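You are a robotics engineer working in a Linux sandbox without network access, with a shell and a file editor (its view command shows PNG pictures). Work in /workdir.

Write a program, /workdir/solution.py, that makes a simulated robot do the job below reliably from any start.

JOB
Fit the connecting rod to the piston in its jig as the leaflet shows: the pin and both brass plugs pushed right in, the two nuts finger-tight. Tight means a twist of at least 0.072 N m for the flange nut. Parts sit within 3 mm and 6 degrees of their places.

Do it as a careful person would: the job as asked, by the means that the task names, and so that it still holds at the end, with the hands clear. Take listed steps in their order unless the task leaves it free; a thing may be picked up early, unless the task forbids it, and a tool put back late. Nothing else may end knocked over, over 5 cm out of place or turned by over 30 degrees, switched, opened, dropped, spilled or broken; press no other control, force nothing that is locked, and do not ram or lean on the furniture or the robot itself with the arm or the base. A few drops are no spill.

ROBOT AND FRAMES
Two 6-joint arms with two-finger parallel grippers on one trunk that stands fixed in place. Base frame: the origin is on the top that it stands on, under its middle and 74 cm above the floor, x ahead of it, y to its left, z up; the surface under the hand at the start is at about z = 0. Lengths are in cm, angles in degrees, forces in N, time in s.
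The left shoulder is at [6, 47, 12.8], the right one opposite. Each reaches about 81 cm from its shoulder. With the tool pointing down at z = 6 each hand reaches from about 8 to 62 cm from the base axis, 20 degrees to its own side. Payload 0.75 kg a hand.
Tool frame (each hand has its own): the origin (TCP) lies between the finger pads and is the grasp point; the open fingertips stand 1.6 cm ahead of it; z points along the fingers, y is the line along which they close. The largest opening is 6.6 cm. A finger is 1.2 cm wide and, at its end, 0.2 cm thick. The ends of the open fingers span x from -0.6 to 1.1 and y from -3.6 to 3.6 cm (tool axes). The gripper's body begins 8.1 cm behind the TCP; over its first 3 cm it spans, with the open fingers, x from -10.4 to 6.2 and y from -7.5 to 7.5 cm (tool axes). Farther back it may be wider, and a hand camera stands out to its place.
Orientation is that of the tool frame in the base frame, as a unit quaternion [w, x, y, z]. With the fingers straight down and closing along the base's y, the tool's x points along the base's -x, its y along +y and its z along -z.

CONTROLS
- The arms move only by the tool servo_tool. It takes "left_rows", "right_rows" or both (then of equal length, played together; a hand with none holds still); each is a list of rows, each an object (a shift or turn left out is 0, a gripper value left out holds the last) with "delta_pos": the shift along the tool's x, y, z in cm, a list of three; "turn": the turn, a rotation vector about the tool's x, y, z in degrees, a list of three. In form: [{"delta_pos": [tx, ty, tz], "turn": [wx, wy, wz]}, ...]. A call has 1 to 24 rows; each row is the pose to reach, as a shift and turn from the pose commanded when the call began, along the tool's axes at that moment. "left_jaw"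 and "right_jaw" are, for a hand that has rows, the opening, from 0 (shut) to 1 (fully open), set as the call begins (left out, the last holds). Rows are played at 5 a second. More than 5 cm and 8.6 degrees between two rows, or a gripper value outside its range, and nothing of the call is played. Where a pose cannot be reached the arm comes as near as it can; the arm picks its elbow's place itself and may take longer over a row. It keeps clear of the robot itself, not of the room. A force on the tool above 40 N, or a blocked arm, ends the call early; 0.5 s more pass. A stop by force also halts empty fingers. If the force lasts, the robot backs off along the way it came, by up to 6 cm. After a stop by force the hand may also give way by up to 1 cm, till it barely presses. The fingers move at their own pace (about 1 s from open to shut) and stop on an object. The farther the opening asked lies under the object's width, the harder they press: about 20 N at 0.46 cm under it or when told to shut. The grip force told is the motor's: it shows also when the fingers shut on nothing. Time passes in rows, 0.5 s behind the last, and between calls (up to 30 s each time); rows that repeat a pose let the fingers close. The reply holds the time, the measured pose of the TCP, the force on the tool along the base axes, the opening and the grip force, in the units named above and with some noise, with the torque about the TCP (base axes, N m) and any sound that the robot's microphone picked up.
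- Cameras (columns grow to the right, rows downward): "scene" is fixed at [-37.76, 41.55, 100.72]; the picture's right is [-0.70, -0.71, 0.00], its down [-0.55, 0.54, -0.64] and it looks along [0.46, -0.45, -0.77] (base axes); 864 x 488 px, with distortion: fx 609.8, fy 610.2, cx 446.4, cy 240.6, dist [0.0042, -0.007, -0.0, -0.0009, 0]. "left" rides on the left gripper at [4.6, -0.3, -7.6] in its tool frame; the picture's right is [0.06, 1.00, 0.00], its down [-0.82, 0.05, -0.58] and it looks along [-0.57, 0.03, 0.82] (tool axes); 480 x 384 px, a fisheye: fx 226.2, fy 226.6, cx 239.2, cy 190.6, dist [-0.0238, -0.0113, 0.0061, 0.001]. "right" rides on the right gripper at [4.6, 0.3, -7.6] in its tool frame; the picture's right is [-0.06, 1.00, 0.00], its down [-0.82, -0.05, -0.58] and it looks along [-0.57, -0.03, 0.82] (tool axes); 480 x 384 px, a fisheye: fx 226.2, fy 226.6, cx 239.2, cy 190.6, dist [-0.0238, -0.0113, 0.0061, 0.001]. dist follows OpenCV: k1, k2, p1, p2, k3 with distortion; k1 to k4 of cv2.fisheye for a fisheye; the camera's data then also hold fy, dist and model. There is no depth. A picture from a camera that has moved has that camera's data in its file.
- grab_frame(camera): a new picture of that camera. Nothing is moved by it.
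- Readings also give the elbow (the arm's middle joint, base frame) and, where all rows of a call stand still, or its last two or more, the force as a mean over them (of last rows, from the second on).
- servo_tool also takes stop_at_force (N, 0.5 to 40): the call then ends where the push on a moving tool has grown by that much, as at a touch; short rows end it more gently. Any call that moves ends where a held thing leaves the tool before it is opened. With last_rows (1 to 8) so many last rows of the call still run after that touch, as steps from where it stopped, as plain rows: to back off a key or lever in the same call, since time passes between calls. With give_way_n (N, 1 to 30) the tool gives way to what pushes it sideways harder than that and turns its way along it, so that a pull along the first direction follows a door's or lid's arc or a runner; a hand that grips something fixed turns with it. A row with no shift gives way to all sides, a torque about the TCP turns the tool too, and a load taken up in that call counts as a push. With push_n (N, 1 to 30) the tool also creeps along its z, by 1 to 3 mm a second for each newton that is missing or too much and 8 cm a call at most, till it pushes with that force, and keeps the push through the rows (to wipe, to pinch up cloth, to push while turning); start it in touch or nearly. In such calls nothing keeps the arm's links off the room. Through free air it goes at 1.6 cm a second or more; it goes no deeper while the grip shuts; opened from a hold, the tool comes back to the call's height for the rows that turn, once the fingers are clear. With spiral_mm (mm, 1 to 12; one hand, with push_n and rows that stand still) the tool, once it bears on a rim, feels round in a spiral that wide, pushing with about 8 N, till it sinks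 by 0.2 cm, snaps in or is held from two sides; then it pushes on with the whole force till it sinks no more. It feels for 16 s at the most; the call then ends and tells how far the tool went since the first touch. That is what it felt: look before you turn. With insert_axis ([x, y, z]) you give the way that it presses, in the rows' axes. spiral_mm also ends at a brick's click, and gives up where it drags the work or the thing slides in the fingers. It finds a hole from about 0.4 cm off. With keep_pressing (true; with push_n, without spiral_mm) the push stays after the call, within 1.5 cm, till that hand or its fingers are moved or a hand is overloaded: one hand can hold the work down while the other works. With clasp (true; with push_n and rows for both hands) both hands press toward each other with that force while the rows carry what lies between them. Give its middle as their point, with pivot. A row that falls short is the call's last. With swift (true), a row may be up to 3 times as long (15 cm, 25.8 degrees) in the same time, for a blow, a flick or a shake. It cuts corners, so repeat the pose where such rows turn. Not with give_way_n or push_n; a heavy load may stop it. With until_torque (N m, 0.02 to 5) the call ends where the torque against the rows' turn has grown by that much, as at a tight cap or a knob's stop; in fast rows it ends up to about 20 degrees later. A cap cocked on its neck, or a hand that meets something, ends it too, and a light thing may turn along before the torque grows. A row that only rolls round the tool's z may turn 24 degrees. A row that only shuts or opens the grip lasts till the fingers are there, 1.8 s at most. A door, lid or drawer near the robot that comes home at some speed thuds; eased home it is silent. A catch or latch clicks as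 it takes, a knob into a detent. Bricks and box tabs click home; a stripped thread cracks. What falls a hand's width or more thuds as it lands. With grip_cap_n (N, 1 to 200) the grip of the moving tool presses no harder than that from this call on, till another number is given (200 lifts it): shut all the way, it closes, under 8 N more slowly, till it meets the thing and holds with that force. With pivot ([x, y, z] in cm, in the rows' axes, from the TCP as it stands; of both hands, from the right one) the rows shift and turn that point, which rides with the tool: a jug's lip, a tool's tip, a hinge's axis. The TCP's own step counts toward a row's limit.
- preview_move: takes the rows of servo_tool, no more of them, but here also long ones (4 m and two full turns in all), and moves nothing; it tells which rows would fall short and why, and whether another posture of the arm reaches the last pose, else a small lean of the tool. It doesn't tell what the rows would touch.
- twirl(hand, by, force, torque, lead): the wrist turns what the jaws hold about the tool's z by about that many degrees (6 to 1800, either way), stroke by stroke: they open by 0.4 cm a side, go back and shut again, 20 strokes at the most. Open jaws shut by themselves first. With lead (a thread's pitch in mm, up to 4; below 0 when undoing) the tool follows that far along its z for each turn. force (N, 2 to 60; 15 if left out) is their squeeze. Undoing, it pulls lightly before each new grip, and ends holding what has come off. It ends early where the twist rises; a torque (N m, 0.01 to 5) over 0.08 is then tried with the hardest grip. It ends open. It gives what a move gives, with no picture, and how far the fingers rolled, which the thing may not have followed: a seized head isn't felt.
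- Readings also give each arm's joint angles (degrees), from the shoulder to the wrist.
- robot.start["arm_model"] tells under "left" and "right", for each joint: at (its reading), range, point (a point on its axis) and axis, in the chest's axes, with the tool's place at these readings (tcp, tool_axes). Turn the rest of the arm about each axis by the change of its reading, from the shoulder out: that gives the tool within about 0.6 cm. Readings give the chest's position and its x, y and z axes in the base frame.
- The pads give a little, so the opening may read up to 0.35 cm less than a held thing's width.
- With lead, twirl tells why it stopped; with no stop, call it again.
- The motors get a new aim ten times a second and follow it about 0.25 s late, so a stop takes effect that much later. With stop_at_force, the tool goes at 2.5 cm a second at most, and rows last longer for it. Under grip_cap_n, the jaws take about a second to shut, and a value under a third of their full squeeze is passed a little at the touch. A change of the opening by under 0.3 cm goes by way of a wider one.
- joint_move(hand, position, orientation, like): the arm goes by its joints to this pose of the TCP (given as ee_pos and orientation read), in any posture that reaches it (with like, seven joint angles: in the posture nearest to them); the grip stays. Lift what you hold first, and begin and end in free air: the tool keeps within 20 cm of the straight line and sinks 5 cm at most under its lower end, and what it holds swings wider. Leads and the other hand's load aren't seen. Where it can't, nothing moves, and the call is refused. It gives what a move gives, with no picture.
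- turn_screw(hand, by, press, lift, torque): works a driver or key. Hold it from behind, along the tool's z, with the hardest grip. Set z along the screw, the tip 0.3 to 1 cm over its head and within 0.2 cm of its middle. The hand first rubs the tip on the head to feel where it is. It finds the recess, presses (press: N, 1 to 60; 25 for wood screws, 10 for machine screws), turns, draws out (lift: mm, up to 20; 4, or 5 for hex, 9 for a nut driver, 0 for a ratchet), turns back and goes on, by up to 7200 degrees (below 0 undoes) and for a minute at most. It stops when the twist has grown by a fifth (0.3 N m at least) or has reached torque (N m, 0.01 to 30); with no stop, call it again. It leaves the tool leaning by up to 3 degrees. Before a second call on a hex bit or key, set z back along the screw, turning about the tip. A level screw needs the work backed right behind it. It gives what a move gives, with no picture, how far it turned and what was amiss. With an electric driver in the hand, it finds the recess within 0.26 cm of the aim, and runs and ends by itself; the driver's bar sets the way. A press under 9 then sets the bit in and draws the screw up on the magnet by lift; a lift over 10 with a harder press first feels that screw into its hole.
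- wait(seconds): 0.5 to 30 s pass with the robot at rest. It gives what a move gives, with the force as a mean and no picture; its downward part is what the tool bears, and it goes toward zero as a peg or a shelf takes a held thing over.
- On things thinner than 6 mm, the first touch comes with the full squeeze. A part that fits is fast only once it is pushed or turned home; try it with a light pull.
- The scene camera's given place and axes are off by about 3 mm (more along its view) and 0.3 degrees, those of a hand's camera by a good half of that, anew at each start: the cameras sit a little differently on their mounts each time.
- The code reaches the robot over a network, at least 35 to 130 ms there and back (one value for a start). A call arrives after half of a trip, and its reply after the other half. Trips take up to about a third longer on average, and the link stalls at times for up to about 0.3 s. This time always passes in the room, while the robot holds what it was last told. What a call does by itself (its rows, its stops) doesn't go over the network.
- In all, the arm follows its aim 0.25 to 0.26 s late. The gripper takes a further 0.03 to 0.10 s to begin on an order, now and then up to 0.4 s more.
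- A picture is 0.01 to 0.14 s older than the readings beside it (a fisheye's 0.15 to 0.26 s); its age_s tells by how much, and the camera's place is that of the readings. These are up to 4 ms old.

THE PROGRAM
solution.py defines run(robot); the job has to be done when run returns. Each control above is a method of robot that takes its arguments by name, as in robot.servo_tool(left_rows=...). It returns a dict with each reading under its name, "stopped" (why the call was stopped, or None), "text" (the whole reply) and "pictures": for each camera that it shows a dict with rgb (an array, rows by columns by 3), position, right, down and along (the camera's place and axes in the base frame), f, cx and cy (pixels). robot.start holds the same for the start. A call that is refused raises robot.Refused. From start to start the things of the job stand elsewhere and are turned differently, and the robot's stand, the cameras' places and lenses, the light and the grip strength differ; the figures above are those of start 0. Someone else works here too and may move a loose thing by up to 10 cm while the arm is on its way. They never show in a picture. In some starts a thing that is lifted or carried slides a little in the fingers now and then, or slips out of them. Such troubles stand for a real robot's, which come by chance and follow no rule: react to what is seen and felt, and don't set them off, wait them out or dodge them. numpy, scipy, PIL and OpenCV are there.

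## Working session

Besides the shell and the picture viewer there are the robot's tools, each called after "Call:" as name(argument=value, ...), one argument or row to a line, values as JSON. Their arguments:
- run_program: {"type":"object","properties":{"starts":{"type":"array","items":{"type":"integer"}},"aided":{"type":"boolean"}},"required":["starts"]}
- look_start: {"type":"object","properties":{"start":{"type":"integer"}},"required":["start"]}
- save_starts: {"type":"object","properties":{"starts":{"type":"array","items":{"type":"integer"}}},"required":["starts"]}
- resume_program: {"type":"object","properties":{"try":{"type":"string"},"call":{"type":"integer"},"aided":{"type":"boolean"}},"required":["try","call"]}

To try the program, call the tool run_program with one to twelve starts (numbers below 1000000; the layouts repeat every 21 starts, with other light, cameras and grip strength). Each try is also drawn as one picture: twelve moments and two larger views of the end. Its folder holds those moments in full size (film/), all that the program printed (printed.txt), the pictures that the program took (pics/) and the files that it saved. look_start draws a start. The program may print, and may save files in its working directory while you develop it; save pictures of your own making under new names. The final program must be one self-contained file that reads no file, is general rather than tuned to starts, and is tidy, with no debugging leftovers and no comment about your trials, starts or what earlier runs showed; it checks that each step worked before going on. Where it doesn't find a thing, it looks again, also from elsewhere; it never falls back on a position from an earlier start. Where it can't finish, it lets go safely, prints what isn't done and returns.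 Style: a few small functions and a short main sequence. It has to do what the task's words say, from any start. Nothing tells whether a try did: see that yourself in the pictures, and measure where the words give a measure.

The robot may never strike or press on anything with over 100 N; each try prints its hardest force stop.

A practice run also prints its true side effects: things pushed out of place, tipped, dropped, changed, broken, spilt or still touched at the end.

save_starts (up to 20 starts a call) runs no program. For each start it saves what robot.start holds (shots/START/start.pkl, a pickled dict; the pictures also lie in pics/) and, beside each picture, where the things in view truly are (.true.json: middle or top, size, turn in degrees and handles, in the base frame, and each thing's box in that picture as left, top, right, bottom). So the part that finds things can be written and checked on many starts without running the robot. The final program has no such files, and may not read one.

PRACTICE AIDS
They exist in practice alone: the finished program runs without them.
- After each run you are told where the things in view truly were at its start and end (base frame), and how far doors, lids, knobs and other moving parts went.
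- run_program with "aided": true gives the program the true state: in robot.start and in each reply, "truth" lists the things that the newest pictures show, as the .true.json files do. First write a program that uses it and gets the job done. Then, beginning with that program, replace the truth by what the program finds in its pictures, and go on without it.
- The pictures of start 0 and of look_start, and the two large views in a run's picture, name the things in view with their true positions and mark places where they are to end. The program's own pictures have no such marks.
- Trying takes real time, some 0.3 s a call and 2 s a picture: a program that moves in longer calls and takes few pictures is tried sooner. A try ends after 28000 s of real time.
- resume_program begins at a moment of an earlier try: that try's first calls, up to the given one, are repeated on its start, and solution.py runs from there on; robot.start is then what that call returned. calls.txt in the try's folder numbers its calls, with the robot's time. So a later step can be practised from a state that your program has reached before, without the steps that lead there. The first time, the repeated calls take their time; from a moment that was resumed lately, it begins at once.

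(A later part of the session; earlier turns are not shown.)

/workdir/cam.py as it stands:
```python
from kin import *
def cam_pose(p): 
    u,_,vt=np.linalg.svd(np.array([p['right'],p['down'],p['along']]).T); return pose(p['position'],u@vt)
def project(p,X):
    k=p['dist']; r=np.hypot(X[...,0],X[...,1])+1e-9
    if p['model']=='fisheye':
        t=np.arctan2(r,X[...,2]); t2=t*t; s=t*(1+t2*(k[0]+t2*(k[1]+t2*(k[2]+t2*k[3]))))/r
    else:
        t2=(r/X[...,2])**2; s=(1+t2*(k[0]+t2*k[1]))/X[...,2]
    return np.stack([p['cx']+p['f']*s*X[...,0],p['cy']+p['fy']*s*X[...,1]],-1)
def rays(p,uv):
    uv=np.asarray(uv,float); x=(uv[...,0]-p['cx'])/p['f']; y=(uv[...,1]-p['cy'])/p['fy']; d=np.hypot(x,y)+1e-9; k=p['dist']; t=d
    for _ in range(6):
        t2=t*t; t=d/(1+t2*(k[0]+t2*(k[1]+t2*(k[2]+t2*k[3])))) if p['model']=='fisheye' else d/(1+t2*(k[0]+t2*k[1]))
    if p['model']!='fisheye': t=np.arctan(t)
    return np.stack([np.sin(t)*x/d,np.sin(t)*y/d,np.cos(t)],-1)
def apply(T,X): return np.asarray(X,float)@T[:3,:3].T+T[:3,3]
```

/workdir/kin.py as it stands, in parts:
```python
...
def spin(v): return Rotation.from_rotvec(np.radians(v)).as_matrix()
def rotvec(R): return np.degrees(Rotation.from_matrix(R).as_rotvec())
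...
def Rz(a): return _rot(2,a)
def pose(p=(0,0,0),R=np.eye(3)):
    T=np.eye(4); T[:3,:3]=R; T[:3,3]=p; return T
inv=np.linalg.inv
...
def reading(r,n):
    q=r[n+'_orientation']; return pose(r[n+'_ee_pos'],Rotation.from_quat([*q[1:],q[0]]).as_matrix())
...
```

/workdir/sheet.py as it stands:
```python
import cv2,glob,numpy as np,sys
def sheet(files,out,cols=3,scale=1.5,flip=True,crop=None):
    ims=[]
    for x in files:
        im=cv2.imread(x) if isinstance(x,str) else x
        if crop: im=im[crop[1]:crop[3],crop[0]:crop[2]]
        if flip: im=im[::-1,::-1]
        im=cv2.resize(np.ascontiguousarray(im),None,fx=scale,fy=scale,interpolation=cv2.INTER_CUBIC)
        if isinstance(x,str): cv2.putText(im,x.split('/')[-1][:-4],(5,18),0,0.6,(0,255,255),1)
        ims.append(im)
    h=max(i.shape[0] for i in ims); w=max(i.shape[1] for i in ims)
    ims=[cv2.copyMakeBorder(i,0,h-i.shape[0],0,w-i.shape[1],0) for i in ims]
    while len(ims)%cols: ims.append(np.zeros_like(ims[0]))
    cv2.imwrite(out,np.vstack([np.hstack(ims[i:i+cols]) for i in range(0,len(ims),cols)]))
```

View /workdir/tmp/a.png

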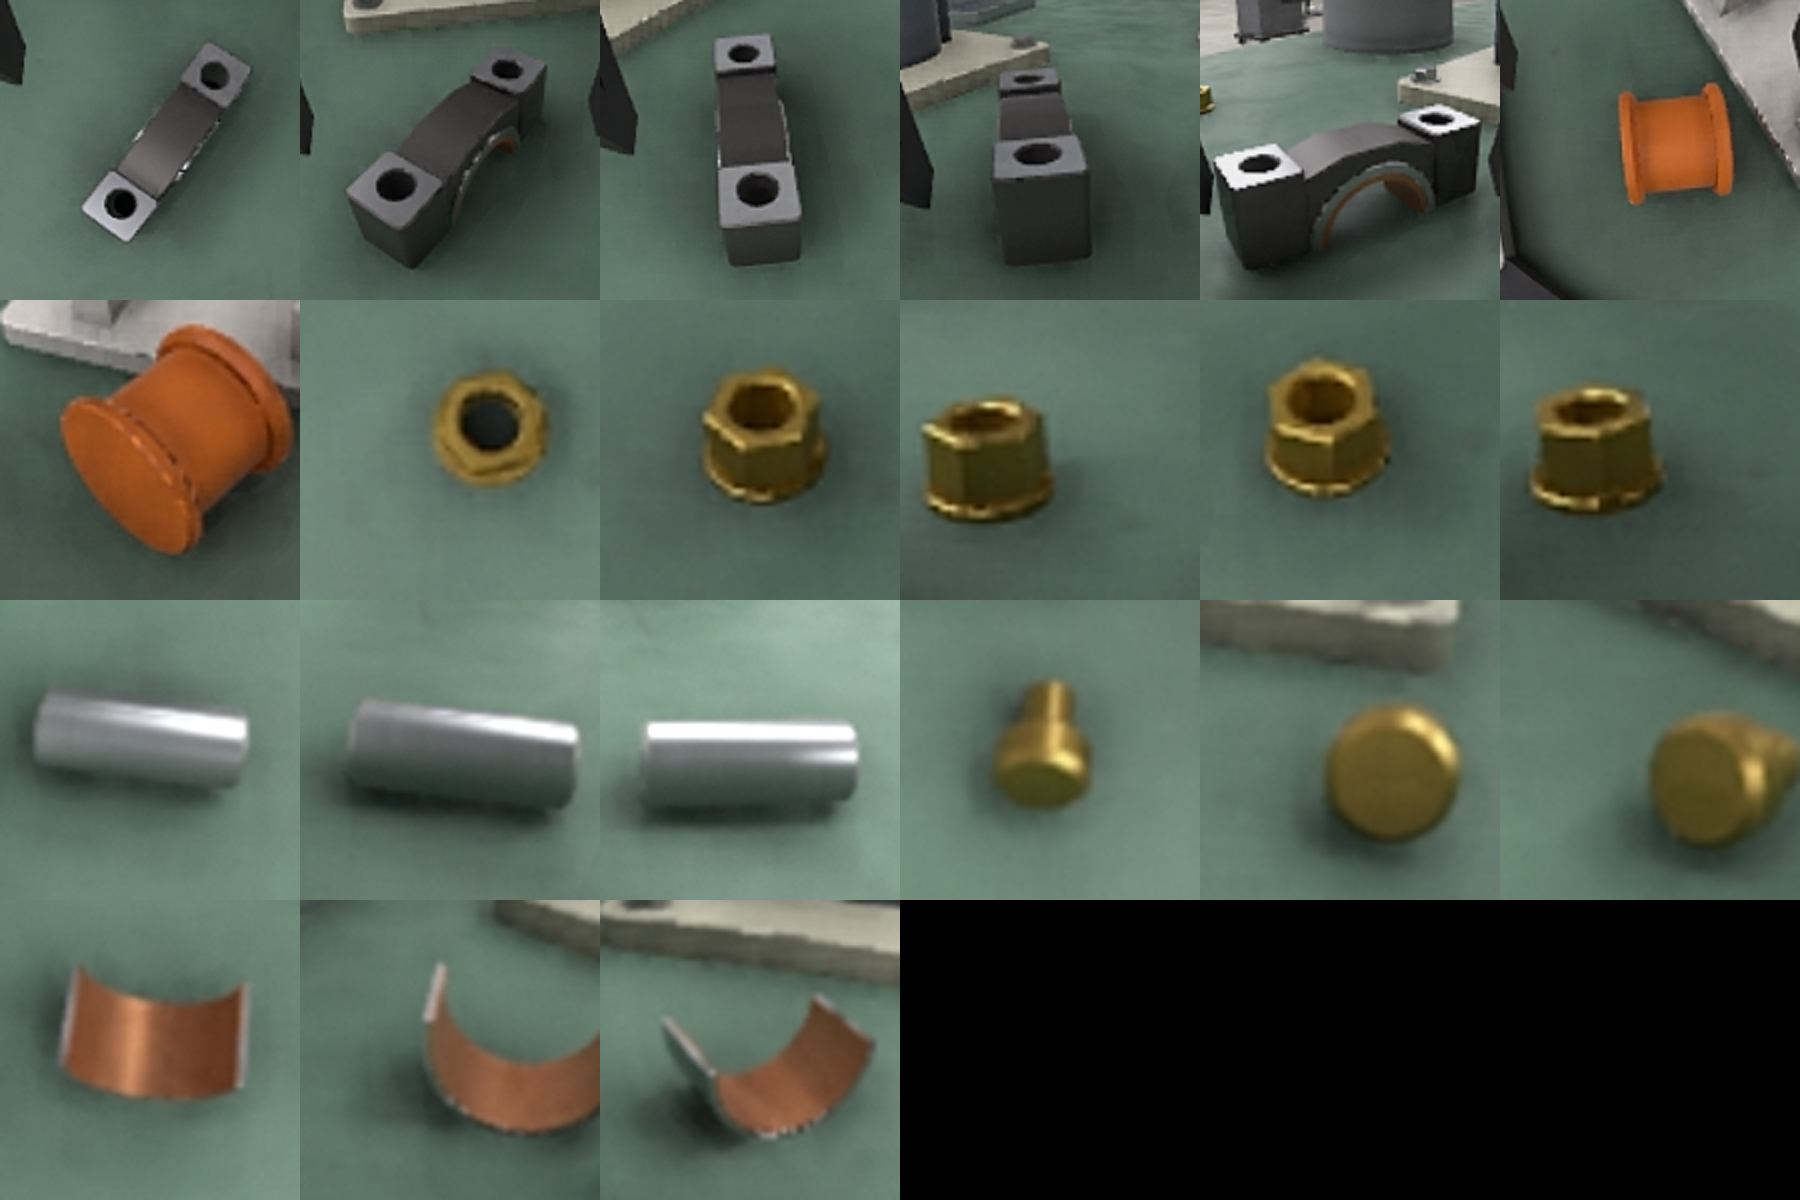

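View /workdir/tmp/b.png

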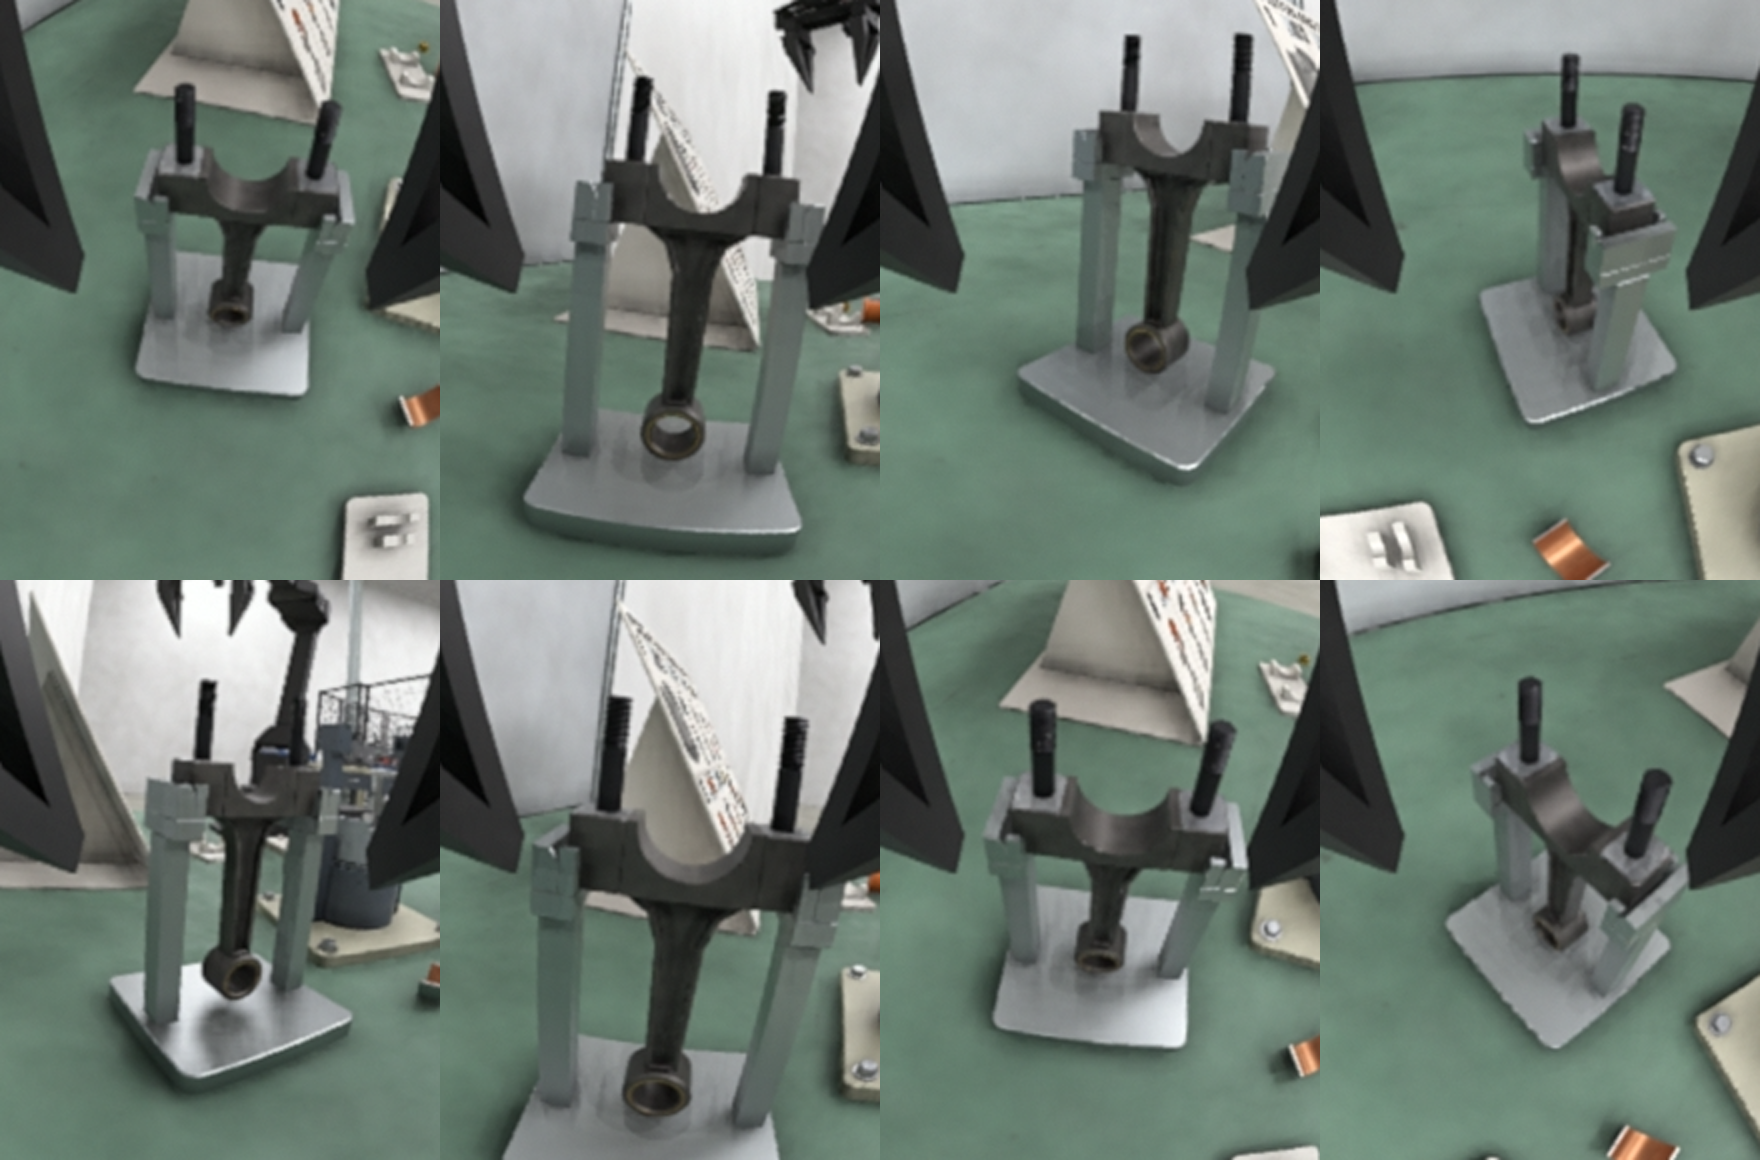

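```bash
cd /workdir; cat > geo.py <<'EOF'
from cam import *
from scipy.optimize import least_squares
from scipy.ndimage import map_coordinates
def loft(loops,ends=True):
    """Solid through closed loops of equal length (counter-clockwise about the way they advance)."""
    L=np.asarray(loops,float); k,m,_=L.shape; V=np.vstack([L.reshape(-1,3),L[0].mean(0),L[-1].mean(0)])
    F=[]
    for j in range(m):
        J=(j+1)%m
        for i in range(k-1): F+=[(i*m+j,i*m+J,i*m+m+J),(i*m+j,i*m+m+J,i*m+m+j)]
        if ends: F+=[(k*m,J,j),(k*m+1,k*m-m+j,k*m-m+J)]
    return V[np.array(F)]
def lathe(profile,n=24,at=(0,0),ends=True,phase=0):
    a=np.radians(np.arange(n)*360/n+phase)
    return loft([np.c_[at[0]+r*np.cos(a),at[1]+r*np.sin(a),np.full(n,z)] for r,z in profile],ends)
def prism(xy,z0,z1): return loft([np.c_[xy,np.full(len(xy),z)] for z in (z0,z1)])
def box(x0,x1,y0,y1,z0,z1): return prism([(x0,y0),(x1,y0),(x1,y1),(x0,y1)],z0,z1)
def slab(hx,hy,r,z0,z1):
    a=np.radians([q*90+k*22.5 for q in range(4) for k in range(5)]); s=np.repeat([(1,1),(-1,1),(-1,-1),(1,-1)],5,0)
    return prism(s*[hx-r,hy-r]+r*np.c_[np.cos(a),np.sin(a)],z0,z1)
def arc(r0,r1,z0,z1,a0,a1,n=10):
    return loft([[(r*np.cos(a),r*np.sin(a),z) for r,z in((r0,z0),(r0,z1),(r1,z1),(r1,z0))] for a in np.radians(np.linspace(a0,a1,n+1))])
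def turned(tris,R,p=(0,0,0)): return tris@R.T+p
def pair(tris): return np.vstack([tris,turned(tris,Rz(180))])
class Shape:
    def __init__(s,solids,curves=(),step=.25,like=None):
        s.tris=np.vstack(solids); s.curves=[np.asarray(c,float) for c in curves]
        n=np.cross(s.tris[:,1]-s.tris[:,0],s.tris[:,2]-s.tris[:,0]); s.normal=n/(np.linalg.norm(n,axis=1,keepdims=True)+1e-12)
        if like is None:
            S=[]; base=0
            for part in solids:
                seen={}
                for f,t in enumerate(part.round(5),base):
                    for i in range(3):
                        a,b=tuple(t[i]),tuple(t[(i+1)%3]); g=seen.pop((b,a),None)
                        if g is None: seen[a,b]=f
                        elif s.normal[f]@s.normal[g]<.9995:
                            L=np.linalg.norm(t[i]-t[(i+1)%3]); m=int(L/step)+1
                            S+=[(f,i,g,(k+.5)/m,L/m) for k in range(m)]
                base+=len(part)
            s.S=np.array(S)
        else: s.S=like.S
        f,i,g=s.S[:,:3].astype(int).T; a=s.tris[f,i]; d=s.tris[f,(i+1)%3]-a
        s.P=a+d*s.S[:,3:4]; s.D=d/np.linalg.norm(d,axis=1,keepdims=True)*s.S[:,4:5]; s.n1=s.normal[f]; s.n2=s.normal[g]
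        s.sharp=(s.n1*s.n2).sum(1)<.75
        for c in s.curves:   # rows: point, outward normal
            s.P=np.vstack([s.P,(c[1:,:3]+c[:-1,:3])/2]); s.D=np.vstack([s.D,np.diff(c[:,:3],axis=0)])
            s.n1=np.vstack([s.n1,c[1:,3:]]); s.n2=np.vstack([s.n2,c[1:,3:]]); s.sharp=np.r_[s.sharp,np.ones(len(c)-1,bool)]
def hidden(X,tris,margin=.06):
    """Which camera-frame points lie behind a triangle."""
    a,b,c=tris[:,0],tris[:,1],tris[:,2]; n=np.cross(b-a,c-a); d=(n*a).sum(1); k=d<-1e-9
    a,b,c,n,d=a[k],b[k],c[k],n[k],d[k]
    Y=X*(1-margin/np.linalg.norm(X,axis=1,keepdims=True))
    return ((Y@np.cross(a,b).T<=0)&(Y@np.cross(b,c).T<=0)&(Y@np.cross(c,a).T<=0)&(Y@n.T<d)).any(1)
def visible(p,sh,T,occ=()):
    X=apply(T,sh.P); eye=inv(T)[:3,3]-sh.P; f1=(sh.n1*eye).sum(1)>0; f2=(sh.n2*eye).sum(1)>0
    uv=project(p,X); h,w=p['rgb'].shape[:2]
    k=((f1!=f2)|(f1&sh.sharp))&(uv>4).all(1)&(uv<[w-5,h-5]).all(1)&(X[:,2]>1)
    if p['model']=='fisheye': k&=np.hypot(uv[:,0]-p['cx'],uv[:,1]-p['cy'])<235
    i=np.flatnonzero(k); i=i[~hidden(X[i],np.vstack([apply(T,sh.tris),*occ]))]
    t=project(p,X[i]+sh.D[i]@T[:3,:3].T*.01)-uv[i]; L=np.linalg.norm(t,axis=1)+1e-9
    return i,uv[i],np.c_[-t[:,1],t[:,0]]/L[:,None],np.minimum(L*100,4),(f1!=f2)[i]
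def gradients(p):
    if 'gx' not in p:
        im=cv2.GaussianBlur(p['rgb'].astype(np.float32),(0,0),.6)
        p['gx']=cv2.Sobel(im,-1,1,0,scale=1/8); p['gy']=cv2.Sobel(im,-1,0,1,scale=1/8)
    return p['gx'],p['gy']
def across(p,uv,n,offs):
    """Edge strength across the normal n at uv+offs*n."""
    gx,gy=gradients(p); m=(uv[:,None]+offs[None,:,None]*n[:,None]).astype(np.float32)
    a=cv2.remap(gx,m,None,cv2.INTER_CUBIC); b=cv2.remap(gy,m,None,cv2.INTER_CUBIC)
    nx,ny=n[:,0,None,None],n[:,1,None,None]
    return np.maximum(np.linalg.norm(a*nx+b*ny,axis=2)-.7*np.linalg.norm(b*nx-a*ny,axis=2),0)
def match(p,uv,n,reach):
    offs=np.arange(-reach-.5,reach+.6,.5); g=across(p,uv,n,offs)
    c=g[:,1:-1]; peak=(c>g[:,:-2])&(c>=g[:,2:])&(c>1.5)
    sc=peak*np.sqrt(c)*np.exp(-(offs[1:-1]/reach)**2); j=sc.argmax(1); r=np.arange(len(j))
    a,b,c=g[r,j],g[r,j+1],g[r,j+2]
    d=offs[j+1]+.25*(a-c)/np.minimum(a-2*b+c,-1e-6)*peak[r,j]
    return uv+d[:,None]*n,peak[r,j]*b/(b+5)
def best_shift(p,uv,n,w,reach):
    gx,gy=gradients(p); s=np.arange(-reach,reach+1); H,W=gx.shape[:2]
    if 'field' not in p:
        F=[]
        for a in np.arange(8)*np.pi/8:
            g=np.maximum(np.linalg.norm(gx*np.cos(a)+gy*np.sin(a),axis=2)-np.linalg.norm(gy*np.cos(a)-gx*np.sin(a),axis=2),0)
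            F.append(cv2.copyMakeBorder(cv2.GaussianBlur(g/(g+5),(0,0),1),60,60,60,60,0))
        p['field']=F
    k=np.round(np.arctan2(n[:,1],n[:,0])*8/np.pi).astype(int)%8; S=0
    for (u,v),ki,wi in zip(np.round(uv).astype(int)+60,k,w): S=S+wi*p['field'][ki][v-reach:v+reach+1,u-reach:u+reach+1]
    j=np.unravel_index(S.argmax(),S.shape); return np.array([s[j[1]],s[j[0]]]),S.max()/w.sum()
def delta(x): return pose(x[:3],spin(x[3:6]))
def draw(p,uvs,scale=3,box=None,flip=True):
    im=cv2.resize(p['rgb'][:,:,::-1],None,fx=scale,fy=scale,interpolation=cv2.INTER_CUBIC)
    for uv,col in zip(uvs,[(0,0,255),(255,255,0),(0,255,255),(255,0,255)]*5):
        for u,v in uv: cv2.circle(im,(int(((u+.5)*scale-.5)*8),int(((v+.5)*scale-.5)*8)),6,col,-1,cv2.LINE_AA,3)
    if box is not None: b=np.maximum((np.array(box)*scale).astype(int),0); im=im[b[1]:b[3],b[0]:b[2]]
    return np.ascontiguousarray(im[::-1,::-1]) if flip else im
def finger(gap):
    f=loft([[(x0,y0,z),(x1,y0,z),(x1,y1,z),(x0,y1,z)] for z,x0,x1,y0,y1 in[(-8,-3.4,3.4,-.3,3.5),(1.8,-.8,.8,-.1,.4)]])
    return pair(f+[0,gap/2,0])
EOF
cat > shapefit.py <<'EOF'
from geo import *
from sheet import sheet
import pickle
np.set_printoptions(precision=2,suppress=True,linewidth=170)
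def aim(p,sh,T,occ,reach=30):
    for it in range(2):
        i,uv,n,w,_=visible(p,sh,T,occ); d,s=best_shift(p,uv,n,w,reach if it==0 else 6); c=uv.mean(0); a,b=rays(p,[c,c+d])
        T=pose(R=spin(np.degrees(np.cross(a,b))))@T
    return T
def fit_pose(p,sh,T,occ,reaches=(6,4,3,2,2)):
    for reach in reaches:
        i,uv,n,w,_=visible(p,sh,T,occ); m,c=match(p,uv,n,reach); W=np.sqrt(w*c/2)
        f=lambda x:np.r_[W*((project(p,apply(T@delta(x),sh.P[i]))-m)*n).sum(1),x[:3]*1,x[3:]*.3]
        T=T@delta(least_squares(f,np.zeros(6),loss='cauchy',f_scale=reach/5,max_nfev=10).x)
    return T
def fit_shape(make,par,free,views,reaches=(4,3,2,2,1.5),sig=.3):
    """views: [p,T,occ]; alternate poses and dims jointly"""
    p0=dict(par)
    for reach in reaches:
        sh=make(par,None); M=[]
        for p,T,occ in views:
            i,uv,n,w,_=visible(p,sh,T,occ); m,c=match(p,uv,n,reach); M.append((i,n,m,np.sqrt(w*c/2)))
        def res(P,k,T): 
            i,n,m,W=M[k]; return W*((project(views[k][0],apply(T,P[i]))-m)*n).sum(1)
        dP=[make({**par,f:par[f]+1e-3},sh).P for f in free]; N=len(free)+6*len(views)
        Js=[];rs=[]
        for k,(p,T,occ) in enumerate(views):
            r=res(sh.P,k,T); J=np.zeros((len(r),N))
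            for j,P in enumerate(dP): J[:,j]=(res(P,k,T)-r)/1e-3
            for j in range(6): J[:,len(free)+6*k+j]=(res(sh.P,k,T@delta(np.eye(6)[j]*1e-3))-r)/1e-3
            Js.append(J); rs.append(r)
        J=np.vstack(Js); r=np.concatenate(rs); x=np.zeros(N); pr=np.r_[np.full(len(free),1/sig**2),np.tile([1,1,1,.1,.1,.1],len(views))]
        for _ in range(10):
            w=1/(1+((r+J@x)/(reach/4))**2); x=-np.linalg.solve(J.T@(J*w[:,None])+np.diag(pr),J.T@(w*r))
        for j,f in enumerate(free): par[f]+=x[j]
        for k,v in enumerate(views): v[1]=v[1]@delta(x[len(free)+6*k:][:6])
    print('med res',np.median(abs((r+J@x)[r!=0])),{f:round(float(par[f]),2) for f in free})
def show(sh,views,out,cols=4,size=450,pad=8):
    ims=[]
    for p,T,occ in views:
        uv=visible(p,sh,T,occ)[1]; c=(uv.max(0)+uv.min(0))/2; h=(uv.max(0)-uv.min(0)).max()/2+pad; wd=max((uv.max(0)-uv.min(0))[0]/2+pad,h*.7)
        ims.append(draw(p,[uv],size/2/h,[c[0]-wd,c[1]-h,c[0]+wd,c[1]+h]))
    sheet(ims,out,cols,1,False)
def occ_of(n,r,p): return [apply(inv(cam_pose(p))@reading(r,n),finger(r[n+'_gripper_width']))]
EOF
cat > fit_jig.py <<'EOF'
from shapefit import *
def jig(d,like):
    class D: pass
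    q=D(); q.__dict__=d
    a=np.radians(np.arange(25)*15); y=q.br*np.cos(a); x=np.sqrt(2.9**2-y*y)+.01
    bore=np.c_[x,y,q.bz+q.br*np.sin(a),x/2.9,y/2.9,0*a]
    an=np.degrees(np.arcsin(q.bw/2.9))
    half=[lathe([(q.boltr,q.ph),(q.boltr,q.bolth)],12,(q.bx,s*q.by)) for s in(1,-1)]+[
      box(-q.px,q.px,q.py0,q.py1,q.ph,q.hz0), box(-q.hx,q.hx,q.hy0,q.hy1,q.hz0,q.hz1), box(-q.hx,q.hx,q.wy,q.hy1,q.hz1,q.hz2),
      box(q.wx,q.hx,q.hy0,q.wy,q.hz1,q.hz2),box(-q.hx,-q.wx,q.hy0,q.wy,q.hz1,q.hz2),
      arc(q.ri,2.9,q.nz,q.top,an,180-an), box(q.bi,2.55,-q.bw,q.bw,6,q.nz)]
    return Shape([slab(q.hw,q.hl,q.cr,0,q.ph),lathe([(q.cupr,q.ph),(q.cupr,q.cupz)],32),lathe([(2.9,q.cupz),(2.9,q.nz)],32,ends=False)]+half+[turned(h,Rz(180)) for h in half],[bore,bore*[-1,-1,1,-1,-1,1]],.3,like)
par=dict(br=.85,bz=7.1,bw=1.2,boltr=.55,ph=1.,bolth=1.4,bx=5,by=5,px=.8,py0=3.1,py1=4.1,hz0=14,hx=1.6,hy0=3.0,hy1=4.2,hz1=14.8,wy=3.6,hz2=16,wx=1.05,ri=2.55,nz=8.8,top=9.4,bi=1.05,hw=6.2,hl=6.2,cr=.8,cupr=3.15,cupz=5.6)
if __name__=='__main__':
    o=pickle.load(open('runs/006_start0/out.pkl','rb')); views=[]; sh=jig(par,None); print(len(sh.P),len(sh.tris))
    for k in [0,1,2,3,4,6,14,15,16,17,18]:
        n,r,g=o[k]; p=g['pictures'][n]; T=inv(cam_pose(p))@pose([16,-5,0],Rz(-90)); occ=occ_of(n,r,p)
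        T=aim(p,sh,T,occ); views.append([p,T,occ])
    show(sh,views[:8],'tmp/a.png',4,560)
EOF
time python3 fit_jig.py
```

```text
3104 832
real	0m3.232s
user	0m3.899s
sys	0m0.870s
```

View /workdir/tmp/a.png

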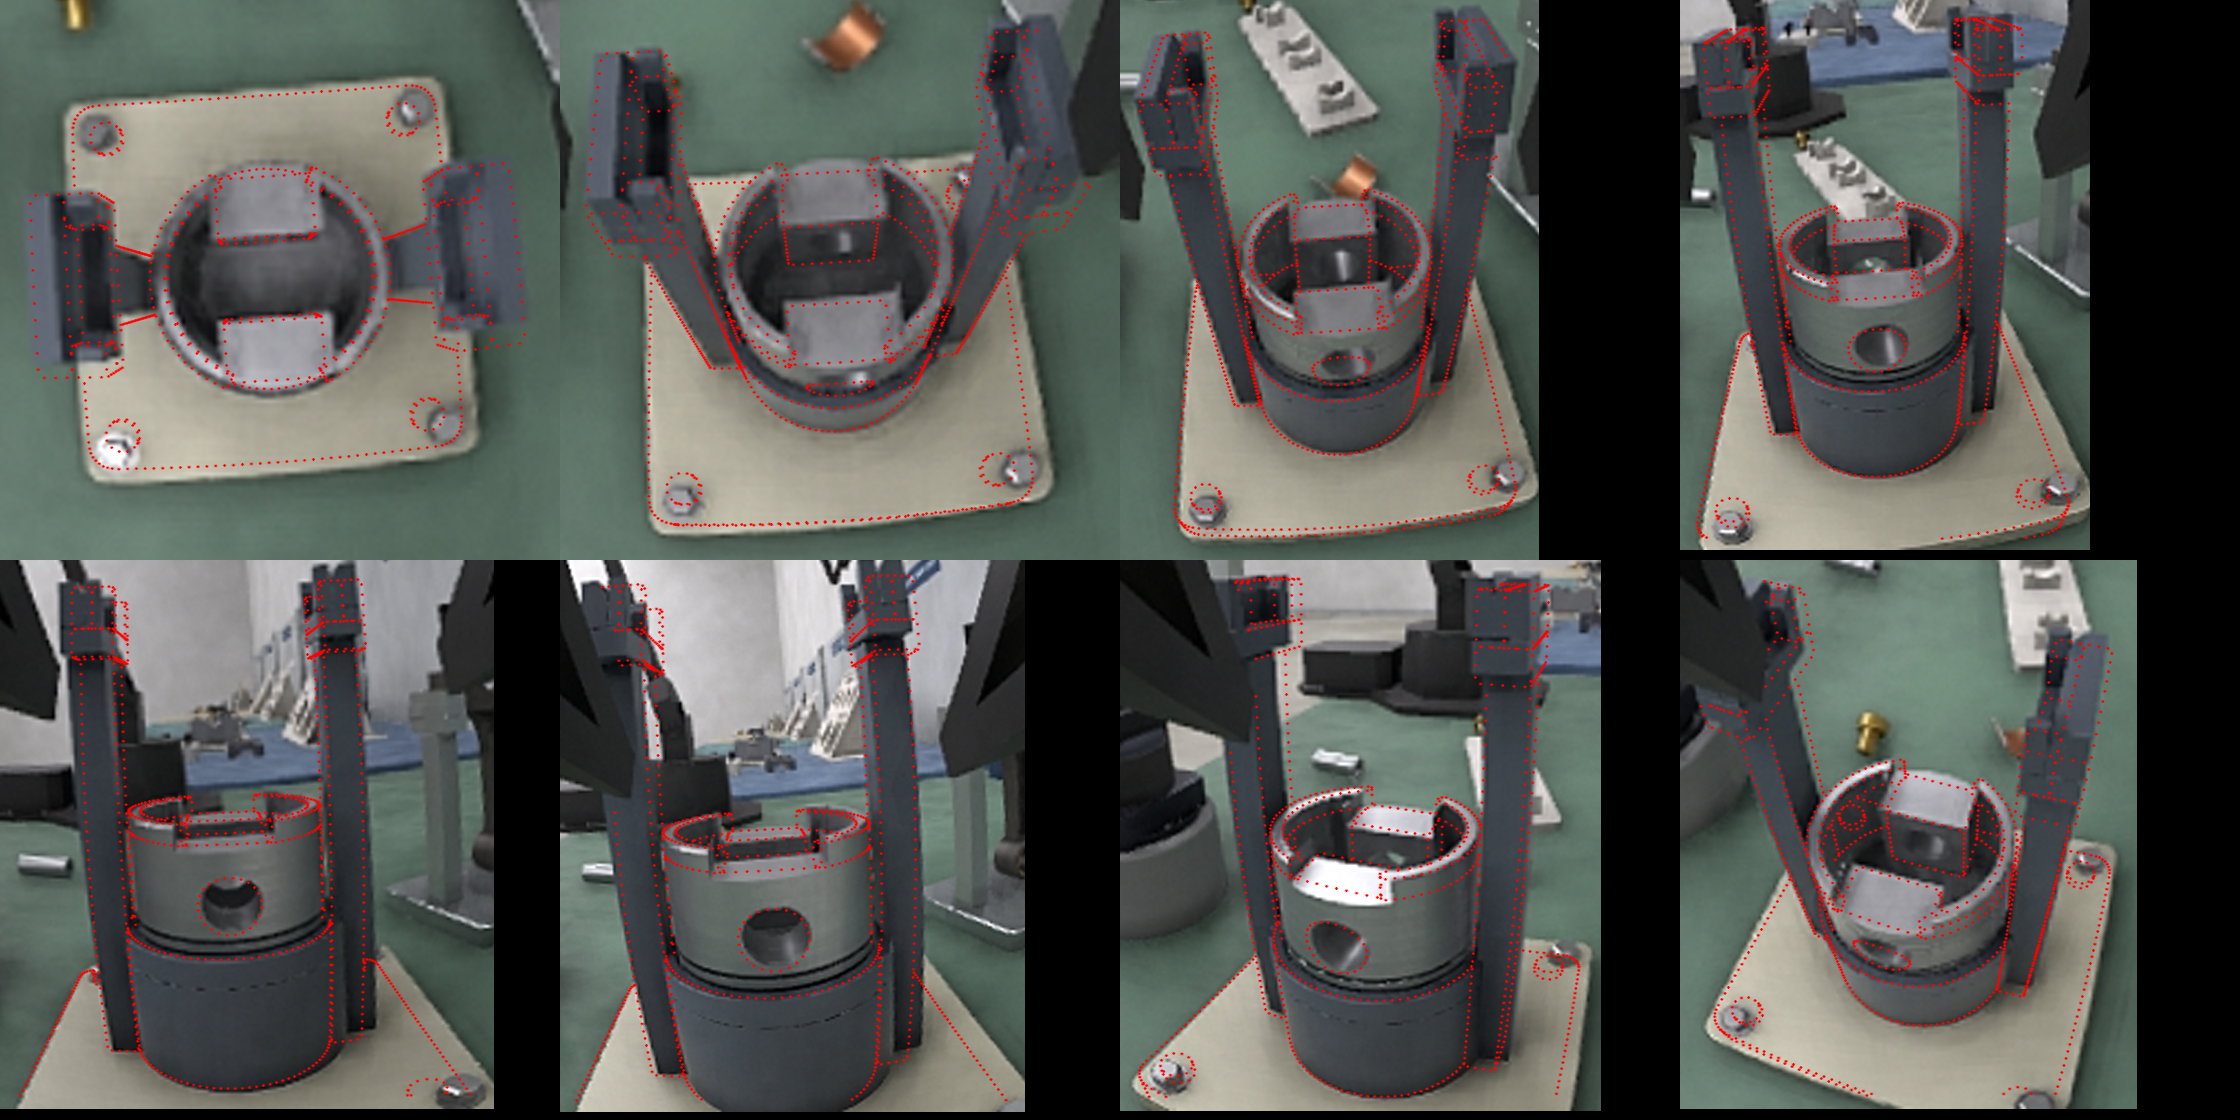

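```bash
cd /workdir; cat > fit_jig.py <<'EOF'
from shapefit import *
def jig(d,like):
    class D: pass
    q=D(); q.__dict__=d
    a=np.radians(np.arange(25)*15); y=q.br*np.cos(a); x=np.sqrt(2.9**2-y*y)+.01
    bore=np.c_[x,y,q.bz+q.br*np.sin(a),x/2.9,y/2.9,0*a]
    an=np.degrees(np.arcsin(q.bw/2.9)); b=np.radians(np.linspace(-an,an,5))
    half=[lathe([(q.boltr,q.ph),(q.boltr,q.bolth)],12,(q.bx,s*q.by)) for s in(1,-1)]+[
      box(-q.px,q.px,q.py0,q.py1,q.ph,q.hz0), box(-q.hx,q.hx,q.hy0,q.hy1,q.hz0,q.hz1), box(-q.hx,q.hx,q.wy,q.hy1,q.hz1,q.hz2),
      box(q.wx,q.hx,q.hy0,q.wy,q.hz1,q.hz2),box(-q.hx,-q.wx,q.hy0,q.wy,q.hz1,q.hz2),
      arc(q.ri,2.9,q.cupz,9.4,an,180-an), prism([*zip(2.9*np.cos(b),2.9*np.sin(b)),(q.bi,q.bw),(q.bi,-q.bw)],q.cupz,q.nz)]
    return Shape([slab(q.hw,q.hl,q.cr,0,q.ph),lathe([(q.cupr,q.ph),(q.cupr,q.cupz)],32)]+half+[turned(h,Rz(180)) for h in half],[bore,bore*[-1,-1,1,-1,-1,1]],.3,like)
par=dict(br=.85,bz=7.1,bw=1.25,boltr=.55,ph=1.,bolth=1.4,bx=5.4,by=5.4,px=.8,py0=3.2,py1=4.2,hz0=14.3,hx=1.5,hy0=3.1,hy1=4.3,hz1=15,wy=3.7,hz2=16.2,wx=1.05,ri=2.55,nz=8.7,bi=1.05,hw=6.5,hl=6.5,cr=.8,cupr=3.15,cupz=5.6)
if __name__=='__main__':
    o=pickle.load(open('runs/006_start0/out.pkl','rb')); views=[]; sh=jig(par,None); print(len(sh.P),len(sh.tris))
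    for k in [0,1,2,3,4,6,14,15,16,17,18]:
        n,r,g=o[k]; p=g['pictures'][n]; T=inv(cam_pose(p))@pose([16,-5,0],Rz(-90)); occ=occ_of(n,r,p)
        T=fit_pose(p,sh,aim(p,sh,T,occ),occ); views.append([p,T,occ])
    for _ in range(2): fit_shape(jig,par,[k for k in par if k!='ph'],views,(6,4,3,2,2))
    for p,T,occ in views:
        D=inv(cam_pose(p))@pose([16,-5,0],Rz(-90))@inv(T); C=pose([16,-5,0],Rz(-90))@inv(T)
        print(C[:3,3]-p['position'],rotvec(C[:3,:3]@cam_pose(p)[:3,:3].T))
    show(jig(par,None),[views[i] for i in (0,2,5,6,8,9)],'tmp/a.png',3,600)
EOF
time python3 fit_jig.py
```

```text
3338 792
med res 0.22887958645363693 {'br': 0.82, 'bz': 7.22, 'bw': 1.41, 'boltr': 0.68, 'bolth': 1.66, 'bx': 5.49, 'by': 5.49, 'px': 0.69, 'py0': 3.16, 'py1': 4.3, 'hz0': 14.28, 'hx': 1.49, 'hy0': 3.07, 'hy1': 4.31, 'hz1': 15.08, 'wy': 3.58, 'hz2': 16.32, 'wx': 1.25, 'ri': 2.55, 'nz': 8.71, 'bi': 1.04, 'hw': 6.59, 'hl': 6.58, 'cr': 0.59, 'cupr': 3.39, 'cupz': 5.8}
med res 0.22563431517279453 {'br': 0.82, 'bz': 7.22, 'bw': 1.41, 'boltr': 0.69, 'bolth': 1.69, 'bx': 5.49, 'by': 5.5, 'px': 0.69, 'py0': 3.16, 'py1': 4.3, 'hz0': 14.28, 'hx': 1.49, 'hy0': 3.07, 'hy1': 4.31, 'hz1': 15.09, 'wy': 3.53, 'hz2': 16.33, 'wx': 1.25, 'ri': 2.55, 'nz': 8.71, 'bi': 1.04, 'hw': 6.58, 'hl': 6.58, 'cr': 0.59, 'cupr': 3.39, 'cupz': 5.8}
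[ 0.14 -0.5   0.42] [ 0.23  2.28 -0.67]
[-0.09 -0.4   0.3 ] [ 0.33  2.55 -1.09]
[-0.17 -0.32  0.2 ] [ 0.49  2.69 -1.23]
[-0.12 -0.15  0.2 ] [ 0.85  2.72 -0.97]
[0.19 0.13 0.25] [ 2.22  1.95 -1.  ]
[0.14 0.15 0.29] [ 1.9   2.35 -1.11]
[ 0.02 -0.14  0.22] [ 1.37  2.59 -1.02]
[-0.04 -0.41  0.19] [ 0.48  2.77 -0.97]
[-0.14 -0.26  0.24] [ 0.31  2.7  -1.39]
[-0.03 -0.23  0.52] [ 0.47  2.38 -0.92]
[-0.01  0.02  0.27] [ 0.31  2.1  -1.61]
real	0m7.285s
user	0m11.942s
sys	0m0.692s
```

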